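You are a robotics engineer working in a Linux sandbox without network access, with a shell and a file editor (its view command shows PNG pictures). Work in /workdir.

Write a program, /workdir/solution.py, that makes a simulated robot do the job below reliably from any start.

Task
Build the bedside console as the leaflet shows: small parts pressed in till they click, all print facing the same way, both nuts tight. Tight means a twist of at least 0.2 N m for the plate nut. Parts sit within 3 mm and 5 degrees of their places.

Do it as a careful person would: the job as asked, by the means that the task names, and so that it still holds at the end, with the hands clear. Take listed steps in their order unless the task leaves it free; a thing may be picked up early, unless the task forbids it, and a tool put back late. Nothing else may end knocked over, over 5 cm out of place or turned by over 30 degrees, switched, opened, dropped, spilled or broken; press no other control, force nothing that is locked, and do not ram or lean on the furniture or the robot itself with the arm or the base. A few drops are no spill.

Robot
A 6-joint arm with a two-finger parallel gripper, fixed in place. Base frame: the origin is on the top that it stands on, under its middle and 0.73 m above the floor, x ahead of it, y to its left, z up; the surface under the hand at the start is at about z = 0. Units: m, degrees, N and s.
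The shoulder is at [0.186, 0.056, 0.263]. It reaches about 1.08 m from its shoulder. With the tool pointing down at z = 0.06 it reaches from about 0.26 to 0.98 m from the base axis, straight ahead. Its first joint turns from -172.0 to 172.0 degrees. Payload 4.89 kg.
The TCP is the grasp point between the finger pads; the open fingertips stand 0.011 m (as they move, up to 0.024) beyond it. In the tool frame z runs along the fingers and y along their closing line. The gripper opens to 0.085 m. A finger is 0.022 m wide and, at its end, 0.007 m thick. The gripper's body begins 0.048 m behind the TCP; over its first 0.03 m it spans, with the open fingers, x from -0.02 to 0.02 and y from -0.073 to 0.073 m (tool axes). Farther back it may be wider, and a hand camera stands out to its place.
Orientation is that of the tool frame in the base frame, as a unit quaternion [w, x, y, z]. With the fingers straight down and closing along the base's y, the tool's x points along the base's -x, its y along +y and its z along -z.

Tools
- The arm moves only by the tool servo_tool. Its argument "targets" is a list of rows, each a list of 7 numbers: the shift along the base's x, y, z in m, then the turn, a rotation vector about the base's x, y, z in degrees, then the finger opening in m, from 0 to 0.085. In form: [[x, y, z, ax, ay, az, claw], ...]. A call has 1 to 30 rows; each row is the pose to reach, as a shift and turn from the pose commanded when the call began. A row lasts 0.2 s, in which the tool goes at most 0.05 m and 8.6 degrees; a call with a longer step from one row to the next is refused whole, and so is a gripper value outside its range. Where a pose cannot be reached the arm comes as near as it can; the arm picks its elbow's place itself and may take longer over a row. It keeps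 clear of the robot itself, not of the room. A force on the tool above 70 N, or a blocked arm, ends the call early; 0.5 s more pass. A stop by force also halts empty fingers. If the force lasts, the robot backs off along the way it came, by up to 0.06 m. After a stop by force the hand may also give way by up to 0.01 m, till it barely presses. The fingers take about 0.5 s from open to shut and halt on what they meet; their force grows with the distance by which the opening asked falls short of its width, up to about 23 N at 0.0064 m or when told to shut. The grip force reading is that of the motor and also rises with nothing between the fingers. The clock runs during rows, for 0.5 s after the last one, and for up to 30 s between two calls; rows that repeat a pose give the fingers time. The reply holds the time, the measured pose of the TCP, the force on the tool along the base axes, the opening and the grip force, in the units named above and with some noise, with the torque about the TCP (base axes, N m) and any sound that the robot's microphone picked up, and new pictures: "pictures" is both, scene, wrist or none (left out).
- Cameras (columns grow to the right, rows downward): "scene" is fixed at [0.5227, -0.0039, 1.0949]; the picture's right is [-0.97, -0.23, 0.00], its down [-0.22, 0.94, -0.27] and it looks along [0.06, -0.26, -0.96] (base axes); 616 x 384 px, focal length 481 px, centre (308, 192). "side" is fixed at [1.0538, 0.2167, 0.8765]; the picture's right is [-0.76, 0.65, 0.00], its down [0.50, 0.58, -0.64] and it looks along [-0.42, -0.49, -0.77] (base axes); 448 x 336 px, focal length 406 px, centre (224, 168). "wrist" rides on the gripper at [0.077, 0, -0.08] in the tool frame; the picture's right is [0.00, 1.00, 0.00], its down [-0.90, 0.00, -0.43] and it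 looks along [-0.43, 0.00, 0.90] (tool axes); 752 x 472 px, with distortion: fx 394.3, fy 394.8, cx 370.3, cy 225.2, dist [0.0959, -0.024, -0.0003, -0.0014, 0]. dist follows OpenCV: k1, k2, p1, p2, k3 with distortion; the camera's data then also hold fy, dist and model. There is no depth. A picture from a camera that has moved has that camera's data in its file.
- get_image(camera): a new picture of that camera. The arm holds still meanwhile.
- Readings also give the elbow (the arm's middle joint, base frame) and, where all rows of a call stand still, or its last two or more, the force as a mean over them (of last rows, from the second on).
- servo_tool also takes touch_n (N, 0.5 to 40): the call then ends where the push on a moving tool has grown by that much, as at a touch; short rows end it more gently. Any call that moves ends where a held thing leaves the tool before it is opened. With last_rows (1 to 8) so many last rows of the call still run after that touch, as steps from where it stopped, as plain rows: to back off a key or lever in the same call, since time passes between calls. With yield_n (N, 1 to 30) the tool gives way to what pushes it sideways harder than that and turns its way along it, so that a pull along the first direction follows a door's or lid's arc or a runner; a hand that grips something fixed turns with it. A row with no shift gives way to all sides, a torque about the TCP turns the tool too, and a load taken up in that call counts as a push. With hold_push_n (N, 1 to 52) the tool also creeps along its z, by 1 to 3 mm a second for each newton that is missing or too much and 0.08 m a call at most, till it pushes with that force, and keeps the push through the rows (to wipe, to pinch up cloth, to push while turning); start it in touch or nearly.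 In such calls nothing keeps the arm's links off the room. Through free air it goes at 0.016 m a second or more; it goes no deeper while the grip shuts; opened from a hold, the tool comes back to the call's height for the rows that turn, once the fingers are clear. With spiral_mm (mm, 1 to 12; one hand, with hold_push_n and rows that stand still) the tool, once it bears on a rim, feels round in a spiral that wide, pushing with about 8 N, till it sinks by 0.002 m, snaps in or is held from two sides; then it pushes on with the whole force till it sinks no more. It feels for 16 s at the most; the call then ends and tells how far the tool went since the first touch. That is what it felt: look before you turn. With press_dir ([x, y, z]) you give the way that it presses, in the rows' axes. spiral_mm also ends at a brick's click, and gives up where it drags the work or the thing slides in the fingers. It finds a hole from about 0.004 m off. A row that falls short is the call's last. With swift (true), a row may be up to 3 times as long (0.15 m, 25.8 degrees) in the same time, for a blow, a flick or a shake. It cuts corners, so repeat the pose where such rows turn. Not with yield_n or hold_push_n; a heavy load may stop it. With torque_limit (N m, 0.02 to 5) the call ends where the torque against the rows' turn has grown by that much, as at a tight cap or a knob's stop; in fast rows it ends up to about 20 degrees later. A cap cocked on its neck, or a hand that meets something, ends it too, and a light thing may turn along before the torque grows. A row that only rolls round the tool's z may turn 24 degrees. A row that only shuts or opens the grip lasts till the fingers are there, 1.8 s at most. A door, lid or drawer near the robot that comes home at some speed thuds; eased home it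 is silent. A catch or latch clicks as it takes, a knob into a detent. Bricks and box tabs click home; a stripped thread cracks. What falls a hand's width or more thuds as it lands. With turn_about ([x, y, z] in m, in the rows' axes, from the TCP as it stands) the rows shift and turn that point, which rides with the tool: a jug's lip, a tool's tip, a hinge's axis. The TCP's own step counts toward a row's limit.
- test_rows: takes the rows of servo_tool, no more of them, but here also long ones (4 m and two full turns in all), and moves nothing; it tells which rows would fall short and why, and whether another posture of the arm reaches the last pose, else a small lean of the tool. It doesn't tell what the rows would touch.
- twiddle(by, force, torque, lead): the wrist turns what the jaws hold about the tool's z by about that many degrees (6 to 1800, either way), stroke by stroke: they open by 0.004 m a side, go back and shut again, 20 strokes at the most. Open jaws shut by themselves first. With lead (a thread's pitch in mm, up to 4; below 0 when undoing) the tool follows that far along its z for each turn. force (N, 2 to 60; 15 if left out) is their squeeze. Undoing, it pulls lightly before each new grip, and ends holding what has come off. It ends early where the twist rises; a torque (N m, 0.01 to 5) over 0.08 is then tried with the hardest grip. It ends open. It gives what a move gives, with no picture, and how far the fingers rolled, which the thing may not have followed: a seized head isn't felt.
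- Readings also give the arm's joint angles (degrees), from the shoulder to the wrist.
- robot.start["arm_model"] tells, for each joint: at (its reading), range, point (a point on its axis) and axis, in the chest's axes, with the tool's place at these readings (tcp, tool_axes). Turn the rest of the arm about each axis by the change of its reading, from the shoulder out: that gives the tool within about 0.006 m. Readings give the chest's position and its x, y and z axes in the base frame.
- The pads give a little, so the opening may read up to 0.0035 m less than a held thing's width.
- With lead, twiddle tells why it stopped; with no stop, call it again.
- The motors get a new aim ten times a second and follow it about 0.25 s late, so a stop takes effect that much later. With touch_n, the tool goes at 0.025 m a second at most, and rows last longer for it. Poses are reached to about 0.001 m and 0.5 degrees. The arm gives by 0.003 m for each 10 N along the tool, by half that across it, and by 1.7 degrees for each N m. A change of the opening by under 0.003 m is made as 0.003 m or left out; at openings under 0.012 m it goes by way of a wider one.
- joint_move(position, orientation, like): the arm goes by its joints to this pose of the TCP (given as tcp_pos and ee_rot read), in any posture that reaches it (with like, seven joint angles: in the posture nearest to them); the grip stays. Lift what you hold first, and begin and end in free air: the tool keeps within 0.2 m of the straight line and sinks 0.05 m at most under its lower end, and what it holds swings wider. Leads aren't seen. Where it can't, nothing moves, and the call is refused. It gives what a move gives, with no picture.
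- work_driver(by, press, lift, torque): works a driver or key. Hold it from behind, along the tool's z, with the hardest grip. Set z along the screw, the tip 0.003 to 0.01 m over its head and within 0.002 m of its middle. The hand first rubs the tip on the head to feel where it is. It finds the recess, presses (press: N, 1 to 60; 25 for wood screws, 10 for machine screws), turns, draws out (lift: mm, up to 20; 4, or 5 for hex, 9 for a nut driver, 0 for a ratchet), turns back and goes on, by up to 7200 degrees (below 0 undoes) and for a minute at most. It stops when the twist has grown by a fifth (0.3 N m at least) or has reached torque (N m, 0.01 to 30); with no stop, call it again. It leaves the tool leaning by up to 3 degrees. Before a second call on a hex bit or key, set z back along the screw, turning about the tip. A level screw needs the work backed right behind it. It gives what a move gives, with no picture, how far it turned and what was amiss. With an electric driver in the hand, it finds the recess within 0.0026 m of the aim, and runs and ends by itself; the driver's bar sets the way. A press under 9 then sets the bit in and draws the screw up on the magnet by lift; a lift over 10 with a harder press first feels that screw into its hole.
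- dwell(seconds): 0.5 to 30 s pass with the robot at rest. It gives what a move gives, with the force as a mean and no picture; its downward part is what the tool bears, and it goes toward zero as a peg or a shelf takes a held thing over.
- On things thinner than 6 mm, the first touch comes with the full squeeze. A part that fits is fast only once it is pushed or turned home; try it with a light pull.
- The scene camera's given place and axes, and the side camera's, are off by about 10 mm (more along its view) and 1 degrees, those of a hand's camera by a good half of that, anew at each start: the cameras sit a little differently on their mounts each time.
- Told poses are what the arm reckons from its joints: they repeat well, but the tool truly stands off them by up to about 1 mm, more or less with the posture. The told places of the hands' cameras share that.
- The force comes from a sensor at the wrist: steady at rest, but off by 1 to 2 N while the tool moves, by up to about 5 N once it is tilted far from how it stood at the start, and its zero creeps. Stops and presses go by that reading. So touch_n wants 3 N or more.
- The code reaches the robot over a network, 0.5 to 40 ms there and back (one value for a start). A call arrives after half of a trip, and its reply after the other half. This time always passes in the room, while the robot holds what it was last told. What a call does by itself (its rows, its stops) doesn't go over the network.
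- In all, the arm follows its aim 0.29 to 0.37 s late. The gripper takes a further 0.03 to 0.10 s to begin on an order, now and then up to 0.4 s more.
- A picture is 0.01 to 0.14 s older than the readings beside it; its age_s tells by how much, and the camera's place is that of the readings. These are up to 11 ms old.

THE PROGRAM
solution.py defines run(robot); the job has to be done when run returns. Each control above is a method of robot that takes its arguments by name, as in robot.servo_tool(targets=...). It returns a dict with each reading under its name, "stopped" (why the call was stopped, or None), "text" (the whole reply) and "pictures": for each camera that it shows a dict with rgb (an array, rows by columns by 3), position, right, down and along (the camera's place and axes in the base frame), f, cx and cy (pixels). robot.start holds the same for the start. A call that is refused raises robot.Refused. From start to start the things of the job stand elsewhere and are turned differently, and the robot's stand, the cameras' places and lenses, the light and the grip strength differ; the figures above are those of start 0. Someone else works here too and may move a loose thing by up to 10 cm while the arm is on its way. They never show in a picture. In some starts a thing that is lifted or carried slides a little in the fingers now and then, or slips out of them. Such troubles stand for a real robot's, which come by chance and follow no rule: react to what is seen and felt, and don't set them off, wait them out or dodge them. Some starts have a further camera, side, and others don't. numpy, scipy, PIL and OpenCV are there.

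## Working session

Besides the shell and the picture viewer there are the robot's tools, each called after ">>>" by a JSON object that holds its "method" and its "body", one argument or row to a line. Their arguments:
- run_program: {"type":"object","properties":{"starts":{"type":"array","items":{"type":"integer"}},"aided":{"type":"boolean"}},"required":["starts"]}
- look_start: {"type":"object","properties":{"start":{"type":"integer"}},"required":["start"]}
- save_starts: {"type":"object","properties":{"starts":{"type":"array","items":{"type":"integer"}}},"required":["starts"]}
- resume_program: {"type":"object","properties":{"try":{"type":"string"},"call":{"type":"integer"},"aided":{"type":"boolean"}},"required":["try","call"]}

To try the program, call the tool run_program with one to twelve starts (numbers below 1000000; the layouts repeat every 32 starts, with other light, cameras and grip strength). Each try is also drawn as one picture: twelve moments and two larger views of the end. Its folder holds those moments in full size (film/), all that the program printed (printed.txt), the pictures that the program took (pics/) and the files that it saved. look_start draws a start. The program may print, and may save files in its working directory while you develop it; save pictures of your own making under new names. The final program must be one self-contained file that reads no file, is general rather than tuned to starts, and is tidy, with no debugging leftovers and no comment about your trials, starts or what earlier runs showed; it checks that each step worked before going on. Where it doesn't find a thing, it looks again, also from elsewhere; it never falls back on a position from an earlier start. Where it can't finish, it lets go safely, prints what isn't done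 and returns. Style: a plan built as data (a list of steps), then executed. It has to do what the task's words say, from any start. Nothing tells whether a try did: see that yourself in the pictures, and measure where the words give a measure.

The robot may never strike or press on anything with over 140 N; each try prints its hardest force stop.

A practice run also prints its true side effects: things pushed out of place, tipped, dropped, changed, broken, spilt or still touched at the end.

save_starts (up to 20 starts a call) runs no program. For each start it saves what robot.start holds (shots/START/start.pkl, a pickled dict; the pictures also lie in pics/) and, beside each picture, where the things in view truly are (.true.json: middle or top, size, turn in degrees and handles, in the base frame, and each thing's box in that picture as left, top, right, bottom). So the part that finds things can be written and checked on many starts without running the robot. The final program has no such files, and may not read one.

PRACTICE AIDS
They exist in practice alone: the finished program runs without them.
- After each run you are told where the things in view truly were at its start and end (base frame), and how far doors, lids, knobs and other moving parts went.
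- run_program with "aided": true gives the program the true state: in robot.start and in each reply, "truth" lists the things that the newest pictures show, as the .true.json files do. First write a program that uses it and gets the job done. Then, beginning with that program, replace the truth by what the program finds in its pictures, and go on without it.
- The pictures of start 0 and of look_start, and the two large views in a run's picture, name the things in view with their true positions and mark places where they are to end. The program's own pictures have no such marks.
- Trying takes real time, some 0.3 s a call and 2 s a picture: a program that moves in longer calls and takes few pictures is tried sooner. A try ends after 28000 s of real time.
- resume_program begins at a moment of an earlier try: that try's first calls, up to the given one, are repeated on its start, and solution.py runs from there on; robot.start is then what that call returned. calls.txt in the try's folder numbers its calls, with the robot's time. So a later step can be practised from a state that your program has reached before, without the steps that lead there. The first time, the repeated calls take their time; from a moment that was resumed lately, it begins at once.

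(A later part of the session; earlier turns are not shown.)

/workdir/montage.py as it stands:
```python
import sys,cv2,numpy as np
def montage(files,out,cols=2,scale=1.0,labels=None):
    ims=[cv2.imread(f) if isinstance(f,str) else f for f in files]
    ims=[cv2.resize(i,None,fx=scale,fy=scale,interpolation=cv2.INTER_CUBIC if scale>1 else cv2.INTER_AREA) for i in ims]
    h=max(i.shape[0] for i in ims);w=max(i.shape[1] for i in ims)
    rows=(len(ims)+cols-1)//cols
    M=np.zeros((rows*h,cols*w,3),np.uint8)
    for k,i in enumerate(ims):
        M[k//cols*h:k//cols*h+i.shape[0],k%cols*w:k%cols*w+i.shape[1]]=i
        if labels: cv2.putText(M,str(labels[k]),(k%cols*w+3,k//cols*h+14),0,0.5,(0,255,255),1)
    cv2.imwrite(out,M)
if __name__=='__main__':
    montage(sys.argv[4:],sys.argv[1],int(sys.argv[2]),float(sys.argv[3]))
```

View /workdir/tmp/m1.png

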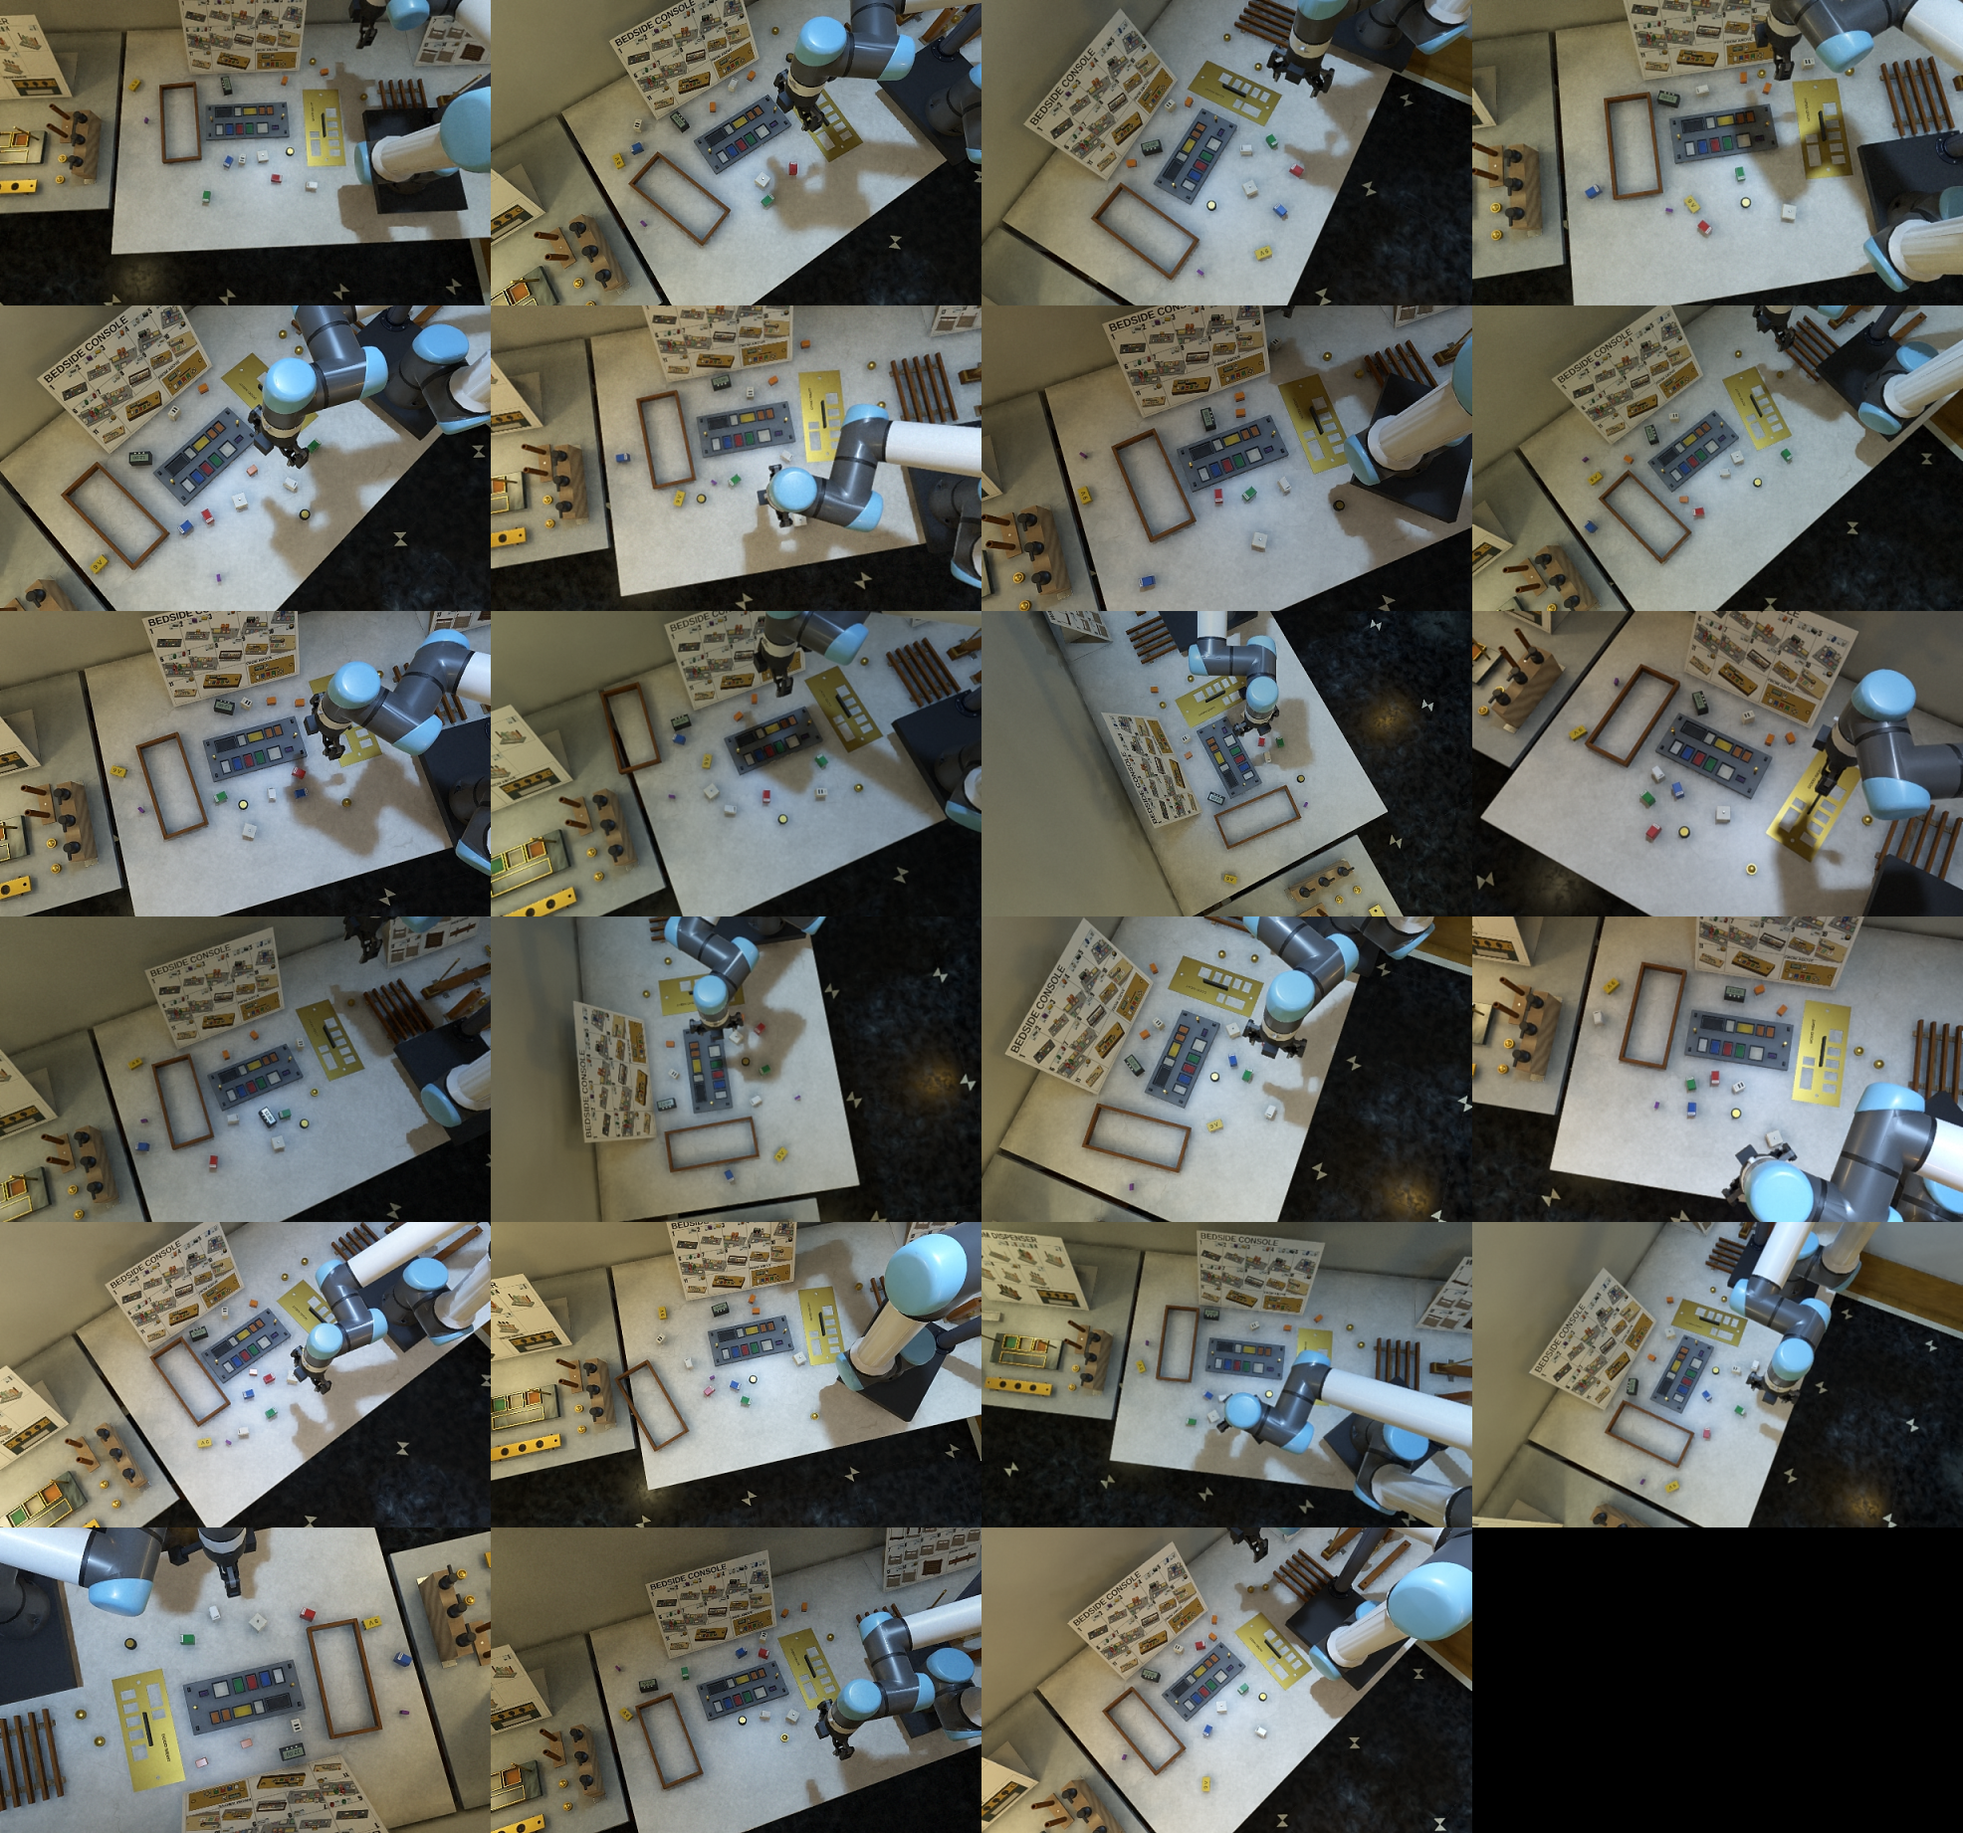

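```bash
cd /workdir; cat > lib0.py <<'E'
import numpy as np, cv2, pickle
from scipy.spatial.transform import Rotation as Rot
DOWN=Rot.from_quat([0,1,0,0])
def rot_of(r):
    w,x,y,z=r['ee_rot']; return Rot.from_quat([x,y,z,w])
def Rz(a): return Rot.from_euler('z',a,degrees=True)
class Arm:
    def __init__(s,robot):
        s.r=robot; s.last=robot.start; s.p=np.array(s.last['tcp_pos']); s.R=rot_of(s.last); s.g=s.last['grip_width']; s.g=min(s.g,0.085)
    def move(s,p=None,R=None,g=None,step=0.045,astep=8,hold=0,**kw):
        p=s.p if p is None else np.array(p,float); R=s.R if R is None else R; g=s.g if g is None else g
        d=p-s.p; rv=(R*s.R.inv()).as_rotvec(degrees=True)
        n=max(1,int(np.ceil(max(np.linalg.norm(d)/step,np.linalg.norm(rv)/astep))))
        if n+hold>30:
            s.move(s.p+d/2,Rot.from_rotvec(rv/2,degrees=True)*s.R,g,step,astep); return s.move(p,R,g,step,astep,hold,**kw)
        rows=[[*map(float,d*k/n),*map(float,rv*k/n),float(g)] for k in list(range(1,n+1))+[n]*hold]
        s.last=s.r.servo_tool(targets=rows,**kw); s.g=g
        if s.last['stopped']:
            print('STOP',s.last['stopped']); s.p=np.array(s.last['tcp_pos']); s.R=rot_of(s.last)
        else: s.p=p; s.R=R
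        return s.last
E
cat > body.py <<'E'
def run(robot):
    a=Arm(robot)
    out=[]
    def shot(p,R):
        r=a.move(p,R,hold=2,pictures='wrist'); print(r['text']); out.append(r)
    def tl(yaw,t): return Rz(yaw)*Rot.from_euler('y',-t,degrees=True)*DOWN
    shot([0.55,-0.3,0.32],tl(-45,0))
    shot([0.6,-0.33,0.25],tl(-90,30))
    for z,y in ((0.21,-0.47),(0.13,-0.44)):
        for x in (0.5,0.6,0.7):
            shot([x,y,z],tl(-90,30))
    shot([0.6,-0.3,0.2],tl(-90,0))
    shot([0.6,-0.32,0.12],tl(-90,0))
    shot([0.6,-0.32,0.12],tl(-90,-25))
    shot([0.67,-0.32,0.07],tl(-90,-25))
    shot([0.53,-0.32,0.07],tl(-90,-25))
    shot([0.34,-0.335,0.15],tl(0,-25))
    shot([0.85,-0.36,0.15],tl(0,0))
    pickle.dump(out,open('out.pkl','wb'))
E
cat lib0.py body.py > solution.py
```

```text
(no output)
```

>>> {"method": "run_program", "body": {
  "starts": [0],
  "aided": true
}}

```text
start 0: the program ran to its end; ended at 32 s after 15 calls; force stops 0; side effects: none; picture: runs/004_start0/film.png
truly, at the start (base frame, m): teak surround middle [0.869, -0.359, 0.013], turned -90.0 degrees; face plate middle [0.338, -0.335, 0.012], turned -90.0 degrees; block battery middle [0.974, -0.419, 0.009], turned -74.0 degrees; relay middle [0.451, -0.442, 0.012], turned -49.0 degrees; relay middle [0.578, -0.427, 0.012], turned 91.0 degrees; fuse middle [0.892, -0.162, 0.012], turned -121.0 degrees; clock module middle [0.691, -0.455, 0.018], turned -42.0 degrees; charging module middle [0.577, -0.473, 0.018], turned -7.0 degrees; dimmer module middle [0.38, -0.118, 0.022], turned 133.0 degrees; white switch middle [0.59, -0.209, 0.019], turned -146.0 degrees; blue switch middle [0.538, -0.141, 0.019], turned 63.0 degrees; red switch middle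 [0.459, -0.083, 0.019], turned -126.0 degrees; green switch middle [0.816, -0.147, 0.019], turned 47.0 degrees; dimmer cap middle [0.444, -0.153, 0.009], turned 151.0 degrees; plate nut middle [0.278, -0.102, 0.01], turned 81.0 degrees; plate nut middle [0.21, -0.449, 0.01], turned -39.0 degrees
truly, at the end (base frame, m): teak surround middle [0.869, -0.359, 0.013], turned -90.0 degrees; face plate middle [0.338, -0.335, 0.012], turned -90.0 degrees; block battery middle [0.974, -0.419, 0.009], turned -74.0 degrees; relay middle [0.451, -0.442, 0.012], turned -49.0 degrees; relay middle [0.578, -0.427, 0.012], turned 91.0 degrees; fuse middle [0.892, -0.162, 0.012], turned -121.0 degrees; clock module middle [0.691, -0.455, 0.018], turned -42.0 degrees; charging module middle [0.577, -0.473, 0.018], turned -7.0 degrees; dimmer module middle [0.38, -0.118, 0.022], turned 133.0 degrees; white switch middle [0.59, -0.209, 0.019], turned -146.0 degrees; blue switch middle [0.538, -0.141, 0.019], turned 63.0 degrees; red switch middle [0.459, -0.083, 0.019], turned -126.0 degrees; green switch middle [0.816, -0.147, 0.019], turned 47.0 degrees; dimmer cap middle [0.444, -0.153, 0.009], turned 151.0 degrees; plate nut middle [0.278, -0.102, 0.01], turned 81.0 degrees; plate nut middle [0.21, -0.449, 0.01], turned -39.0 degrees
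9, -0.1461, 0.625]
joints allow a turn about the tool's z of: [120.0, -220.0]
chest position: [0.0, -0.0, 0.2629]
chest axes: [[1.0, 0.0, 0.0], [0.0, 1.0, 0.0], [0.0, 0.0, 1.0]]
clock: 21.4
tcp_pos: [0.5999, -0.3203, 0.1204]
ee_rot: [-0.154, 0.69, 0.69, 0.153]
contact_force: [-0.3, -0.7, 0.0]
mean force: [-0.37, -0.39, 0.11]
torque: [0.09, -0.04, -0.03]
grip_width: 0.0851
grasp_force: 0.0
joint angles: [-49.3, 37.5, 0.0, 87.9, 105.8, 74.0, 37.9]
elbow: [0.2342, -0.1919, 0.5999]
joints allow a turn about the tool's z of: [130.0, -210.0]
chest position: [0.0, -0.0, 0.2629]
chest axes: [[1.0, 0.0, 0.0], [0.0, 1.0, 0.0], [0.0, 0.0, 1.0]]
clock: 22.9
tcp_pos: [0.6696, -0.3194, 0.0702]
ee_rot: [-0.154, 0.69, 0.69, 0.153]
contact_force: [-0.9, -1.3, -0.4]
mean force: [-0.02, -1.27, -0.29]
torque: [0.2, -0.12, -0.08]
grip_width: 0.0851
grasp_force: 0.1
joint angles: [-45.1, 47.9, 0.0, 77.6, 107.1, 72.6, 42.1]
elbow: [0.287, -0.2179, 0.5479]
joints allow a turn about the tool's z of: [130.0, -210.0]
chest position: [0.0, -0.0, 0.2629]
chest axes: [[1.0, 0.0, 0.0], [0.0, 1.0, 0.0], [0.0, 0.0, 1.0]]
clock: 24.9
tcp_pos: [0.5303, -0.3198, 0.0699]
ee_rot: [-0.154, 0.69, 0.69, 0.153]
contact_force: [-1.1, -1.5, -0.4]
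mean force: [-1.48, -1.14, -0.37]
torque: [0.23, -0.13, -0.07]
grip_width: 0.0851
grasp_force: 0.1
joint angles: [-54.2, 36.2, 0.0, 99.6, 115.1, 75.6, 33.2]
elbow: [0.213, -0.2001, 0.6059]
joints allow a turn about the tool's z of: [140.0, -200.0]
chest position: [0.0, -0.0, 0.2629]
chest axes: [[1.0, 0.0, 0.0], [0.0, 1.0, 0.0], [0.0, 0.0, 1.0]]
clock: 28.4
tcp_pos: [0.3402, -0.3349, 0.1505]
ee_rot: [-0.219, -0.001, 0.976, 0.0]
contact_force: [-0.8, 0.0, 0.5]
mean force: [-1.09, -0.39, 0.46]
torque: [0.0, -0.11, -0.05]
grip_width: 0.0851
grasp_force: 0.0
joint angles: [-56.4, 16.0, 0.0, 118.9, 120.2, 110.8, -53.8]
elbow: [0.131, -0.0942, 0.6719]
joints allow a turn about the tool's z of: [230.0, -120.0]
chest position: [0.0, -0.0, 0.2629]
chest axes: [[1.0, 0.0, 0.0], [0.0, 1.0, 0.0], [0.0, 0.0, 1.0]]
clock: 31.9
tcp_pos: [0.8499, -0.3595, 0.1497]
ee_rot: [0.002, -0.002, 1.0, 0.001]
contact_force: [-0.5, -0.3, 0.1]
mean force: [0.86, -0.35, 0.58]
torque: [0.04, -0.08, -0.01]
grip_width: 0.0851
grasp_force: 0.1
joint angles: [-33.4, 61.2, 0.0, 40.1, 101.3, 89.8, -33.6]
elbow: [0.3749, -0.1992, 0.4679]
joints allow a turn about the tool's z of: [200.0, -140.0]
chest position: [0.0, -0.0, 0.2629]
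chest axes: [[1.0, 0.0, 0.0], [0.0, 1.0, 0.0], [0.0, 0.0, 1.0]]
```

```bash
cd /workdir; ls -R runs/004_start0; cat runs/004_start0/calls.txt | cut -c1-200
```

```text
runs/004_start0:
calls.txt
film
film.png
out.pkl
pics
printed.txt
solution.py

runs/004_start0/film:
00_0s.png
01_7s.png
02_7s.png
03_12s.png
04_12s.png
05_18s.png
06_18s.png
07_25s.png
08_25s.png
09_32s.png
10_32s.png
11_32s.png

runs/004_start0/pics:
000_scene.json
000_scene.png
000_side.json
000_side.png
000_wrist.json
000_wrist.png
001_wrist.json
001_wrist.png
002_wrist.json
002_wrist.png
003_wrist.json
003_wrist.png
005_wrist.json
005_wrist.png
006_wrist.json
006_wrist.png
007_wrist.json
007_wrist.png
009_wrist.json
009_wrist.png
010_wrist.json
010_wrist.png
011_wrist.json
011_wrist.png
013_wrist.json
013_wrist.png
014_wrist.json
014_wrist.png
015_wrist.json
015_wrist.png
016_wrist.json
016_wrist.png
018_wrist.json
018_wrist.png
019_wrist.json
019_wrist.png
1 2.3 s servo_tool
2 4.9 s servo_tool
3 6.8 s servo_tool
4 8.5 s servo_tool
5 10.2 s servo_tool
6 12.4 s servo_tool
7 14.1 s servo_tool
8 15.8 s servo_tool
9 17.9 s servo_tool
10 19.5 s servo_tool
11 21.4 s servo_tool
12 22.9 s servo_tool
13 24.9 s servo_tool
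14 28.4 s servo_tool
15 31.9 s servo_tool
```

View /workdir/runs/004_start0/film.png

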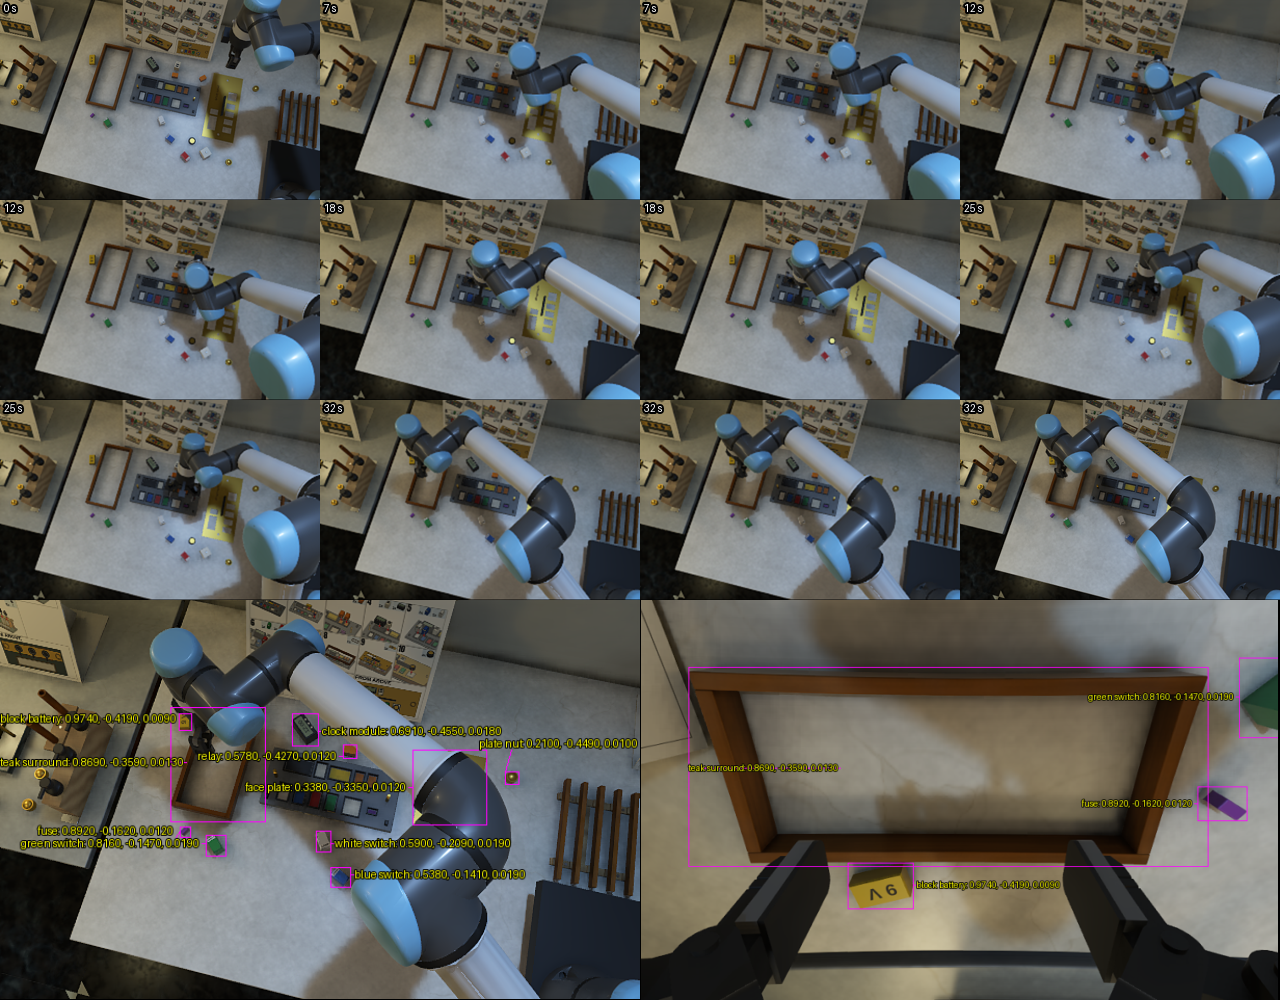

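```bash
cd /workdir; P=runs/004_start0/pics; python3 montage.py tmp/m1.png 2 1.3 $P/002_wrist.png $P/003_wrist.png $P/005_wrist.png $P/006_wrist.png $P/007_wrist.png $P/010_wrist.png
```

```text
(no output)
```

View /workdir/tmp/m1.png

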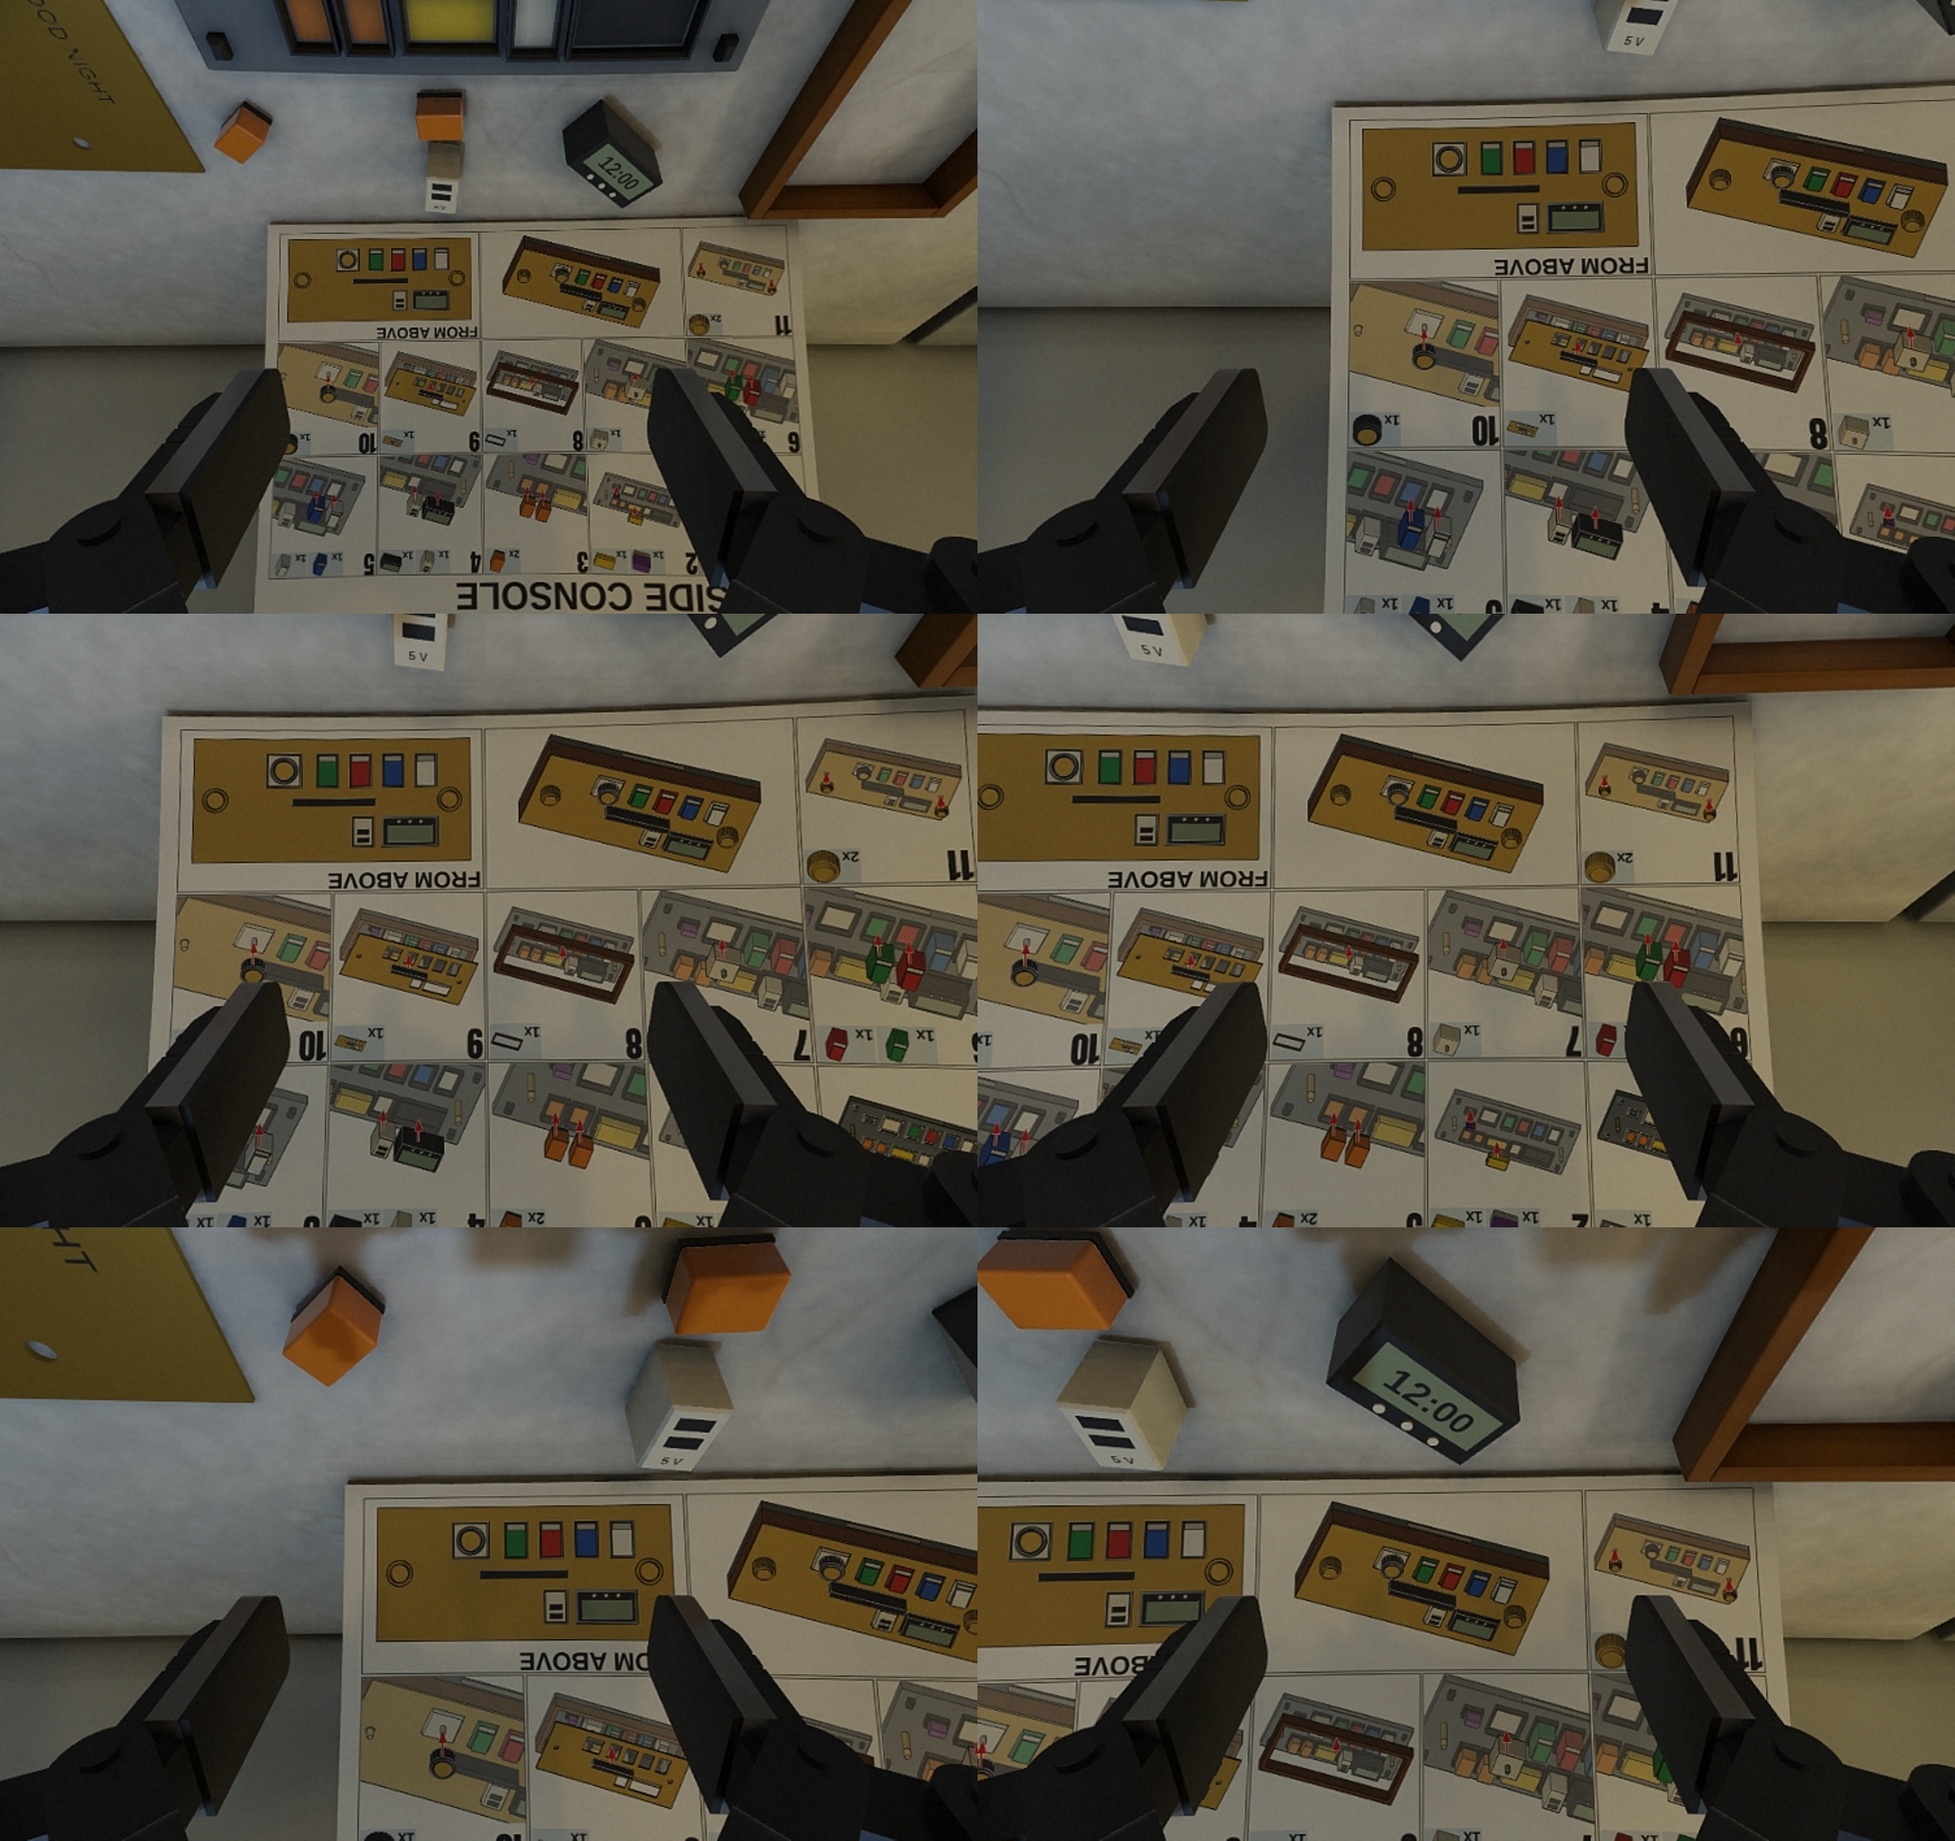

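```bash
cd /workdir; P=runs/004_start0/pics; python3 montage.py tmp/m1.png 2 1.3 $P/011_wrist.png $P/013_wrist.png $P/014_wrist.png $P/015_wrist.png $P/016_wrist.png $P/018_wrist.png
```

```text
(no output)
```

View /workdir/tmp/m1.png

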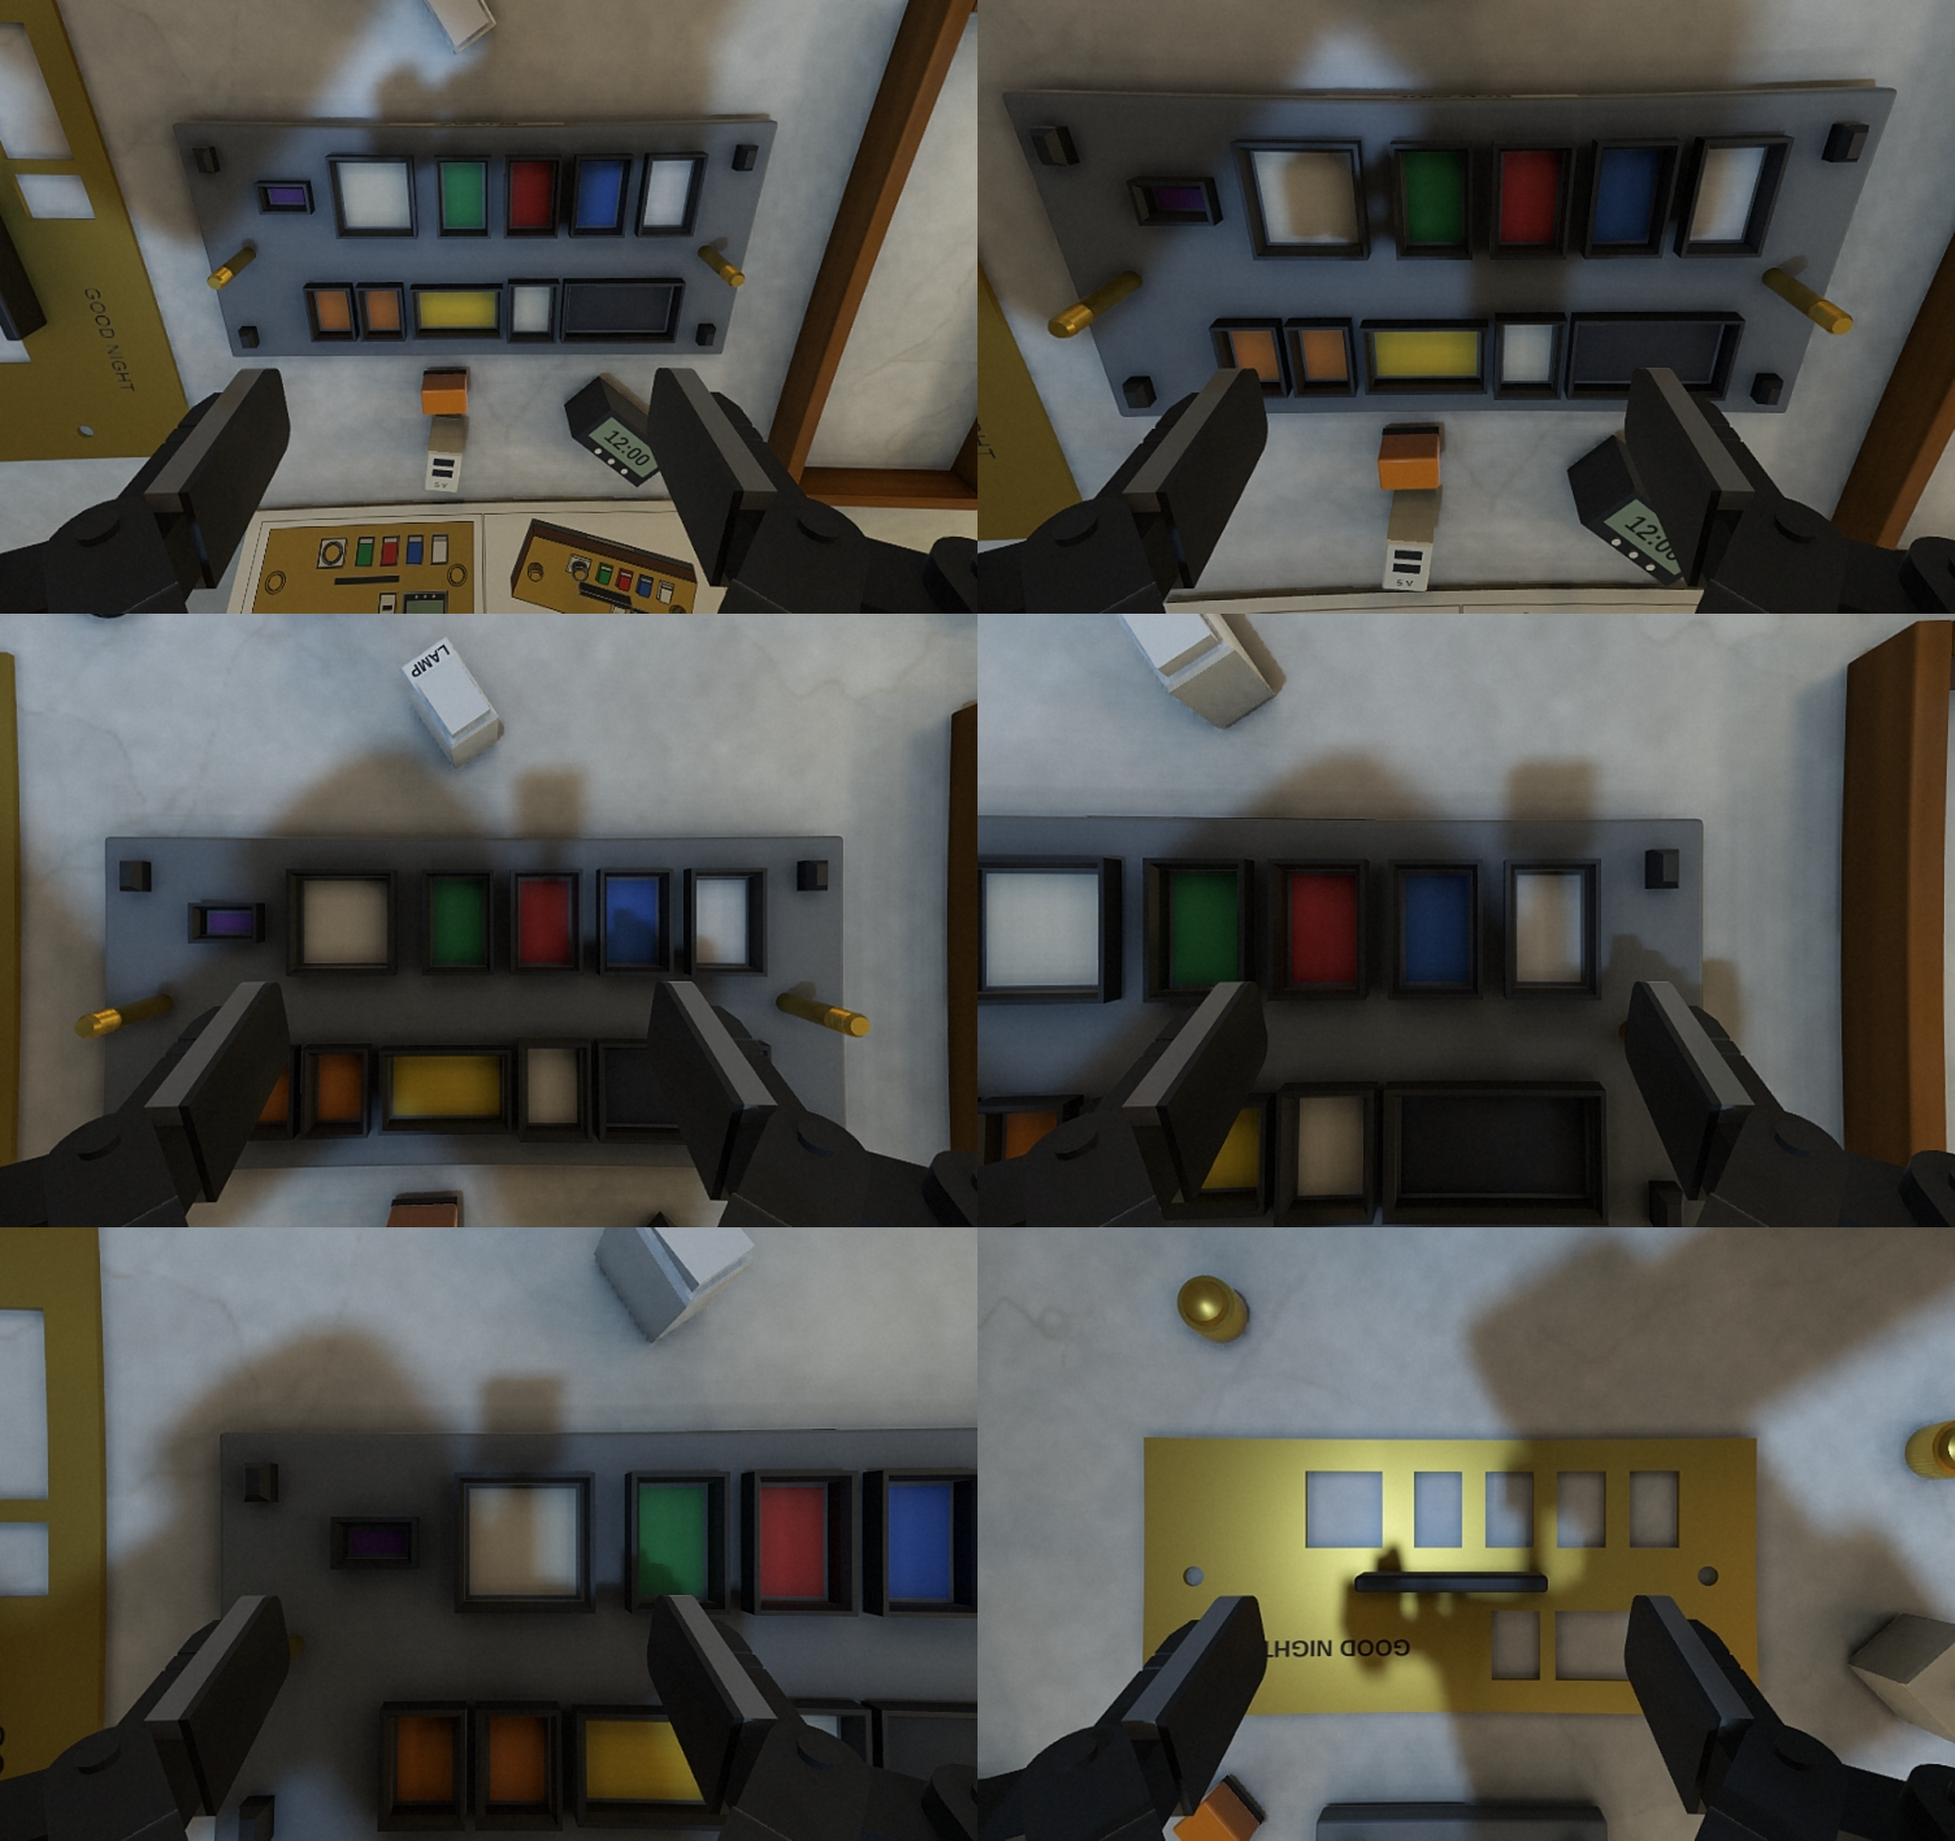

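```bash
cd /workdir; cat >> lib0.py <<'E'
def tl(yaw,t): return Rz(yaw)*Rot.from_euler('y',-t,degrees=True)*DOWN
CAMP=np.array([0.077,0,-0.08]); CAMA=np.array([-0.43,0,0.903])
def view_pose(target,yaw,t,dist,up=0.25):
    R=tl(yaw,t); a=CAMA+up*np.array([0.903,0,0.43]); a/=np.linalg.norm(a)
    return np.array(target)-R.apply(CAMP+dist*a),R
E
cat > body.py <<'E'
def run(robot):
    a=Arm(robot)
    out=[]
    def shot(p,R,tag):
        if np.linalg.norm(a.p[:2]-p[:2])>0.05 and max(a.p[2],p[2])<0.12:
            a.move([*a.p[:2],0.12]); a.move([*p[:2],0.12],R)
        r=a.move(p,R,hold=2,pictures='wrist'); r['tag']=tag; out.append(r); print(tag,r['tcp_pos'],r['stopped'])
    C=[0.598,-0.325,0.01]
    for yaw,t,d in ((-90,0,0.26),(-90,25,0.24),(-90,45,0.24),(-40,25,0.26),(0,25,0.28),(0,-15,0.28),(45,0,0.26),(90,-10,0.24),(90,15,0.22),(130,-10,0.26)):
        shot(*view_pose(C,yaw,t,d,0.1),'chassis')
    a.move([0.55,-0.2,0.2],tl(45,0))
    P={'dimmer':[0.38,-0.118,0.03],'cap':[0.444,-0.153,0.01],'red':[0.459,-0.083,0.02],'blue':[0.538,-0.141,0.02],'white':[0.59,-0.209,0.02],'green':[0.816,-0.147,0.02],'fuse':[0.892,-0.162,0.01],'nut':[0.278,-0.102,0.01]}
    for n,p in P.items():
        for yaw,t in ((-90,-10),(-60,30)):
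            if n=='nut' and t>0: yaw=-130
            if n=='fuse' and t<0: yaw,t=-10,0
            shot(*view_pose(p,yaw,t,0.15 if t<0 else 0.19),n)
    a.move([0.4,-0.2,0.2],tl(-60,0))
    shot(*view_pose([0.338,-0.335,0.0],-80,30,0.3,0.1),'plate')
    shot(*view_pose([0.338,-0.335,0.0],-170,25,0.25,0.1),'plate')
    a.move([0.55,-0.3,0.2],tl(-60,0))
    shot(*view_pose([0.869,-0.359,0.0],0,30,0.28,0.1),'surround')
    shot(*view_pose([0.974,-0.419,0.01],-20,25,0.17),'battery')
    a.move([0.6,-0.35,0.3],tl(-60,10))
    shot(np.array([0.72,-0.55,0.29]),tl(-90,30),'leaf')
    shot(np.array([0.6,-0.55,0.29]),tl(-90,30),'leaf')
    shot(np.array([0.48,-0.55,0.29]),tl(-90,30),'leaf')
    pickle.dump(out,open('out.pkl','wb'))
E
cat lib0.py body.py > solution.py
```

```text
(no output)
```

>>> {"method": "run_program", "body": {
  "starts": [0],
  "aided": true
}}

```text
start 0: the program ran to its end; ended at 95 s after 37 calls; force stops 0; side effects: none; picture: runs/005_start0/film.png
truly, at the start (base frame, m): teak surround middle [0.869, -0.359, 0.013], turned -90.0 degrees; face plate middle [0.338, -0.335, 0.012], turned -90.0 degrees; block battery middle [0.974, -0.419, 0.009], turned -74.0 degrees; relay middle [0.451, -0.442, 0.012], turned -49.0 degrees; relay middle [0.578, -0.427, 0.012], turned 91.0 degrees; fuse middle [0.892, -0.162, 0.012], turned -121.0 degrees; clock module middle [0.691, -0.455, 0.018], turned -42.0 degrees; charging module middle [0.577, -0.473, 0.018], turned -7.0 degrees; dimmer module middle [0.38, -0.118, 0.022], turned 133.0 degrees; white switch middle [0.59, -0.209, 0.019], turned -146.0 degrees; blue switch middle [0.538, -0.141, 0.019], turned 63.0 degrees; red switch middle [0.459, -0.083, 0.019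], turned -126.0 degrees; green switch middle [0.816, -0.147, 0.019], turned 47.0 degrees; dimmer cap middle [0.444, -0.153, 0.009], turned 151.0 degrees; plate nut middle [0.278, -0.102, 0.01], turned 81.0 degrees; plate nut middle [0.21, -0.449, 0.01], turned -39.0 degrees
truly, at the end (base frame, m): teak surround middle [0.869, -0.359, 0.013], turned -90.0 degrees; face plate middle [0.338, -0.335, 0.012], turned -90.0 degrees; block battery middle [0.974, -0.419, 0.009], turned -74.0 degrees; relay middle [0.451, -0.442, 0.012], turned -49.0 degrees; relay middle [0.578, -0.427, 0.012], turned 91.0 degrees; fuse middle [0.892, -0.162, 0.012], turned -121.0 degrees; clock module middle [0.691, -0.455, 0.018], turned -42.0 degrees; charging module middle [0.577, -0.473, 0.018], turned -7.0 degrees; dimmer module middle [0.38, -0.118, 0.022], turned 133.0 degrees; white switch middle [0.59, -0.209, 0.019], turned -146.0 degrees; blue switch middle [0.538, -0.141, 0.019], turned 63.0 degrees; red switch middle [0.459, -0.083, 0.019], turned -126.0 degrees; green switch middle [0.816, -0.147, 0.019], turned 47.0 degrees; dimmer cap middle [0.444, -0.153, 0.009], turned 151.0 degrees; plate nut middle [0.278, -0.102, 0.01], turned 81.0 degrees; plate nut middle [0.21, -0.449, 0.01], turned -39.0 degrees
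chassis [0.5975, -0.3141, 0.1745] None
chassis [0.5981, -0.2598, 0.1407] None
chassis [0.598, -0.2192, 0.1103] None
chassis [0.5373, -0.2741, 0.1557] None
chassis [0.5041, -0.3247, 0.169] None
chassis [0.6281, -0.3245, 0.1914] None
chassis [0.59, -0.3326, 0.1751] None
chassis [0.598, -0.3036, 0.1546] None
chassis [0.5976, -0.3556, 0.1341] None
chassis [0.5859, -0.311, 0.1749] None
dimmer [0.3804, -0.1766, 0.0879] None
dimmer [0.3714, -0.1147, 0.1319] None
cap [0.4451, -0.2242, 0.0586] None
cap [0.4362, -0.1499, 0.1126] None
red [0.4603, -0.1543, 0.0691] None
red [0.4508, -0.0801, 0.1227] None
blue [0.5388, -0.2128, 0.0687] None
blue [0.5301, -0.1375, 0.1224] None
white [0.5909, -0.2812, 0.0683] None
white [0.5815, -0.2061, 0.1225] None
green [0.8168, -0.218, 0.0684] None
green [0.8077, -0.1432, 0.1225] None
fuse [0.9323, -0.1823, 0.1067] None
fuse [0.8839, -0.1589, 0.1124] None
nut [0.2796, -0.1734, 0.0588] None
nut [0.2915, -0.1011, 0.112] None
plate [0.3183, -0.2278, 0.1537] None
plate [0.4104, -0.3357, 0.1285] None
surround [0.7635, -0.3725, 0.1407] None
battery [0.9612, -0.4279, 0.1009] None
leaf [0.7045, -0.5585, 0.2836] None
leaf [0.5845, -0.5582, 0.2837] None
leaf [0.465, -0.5587, 0.2838] None
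```

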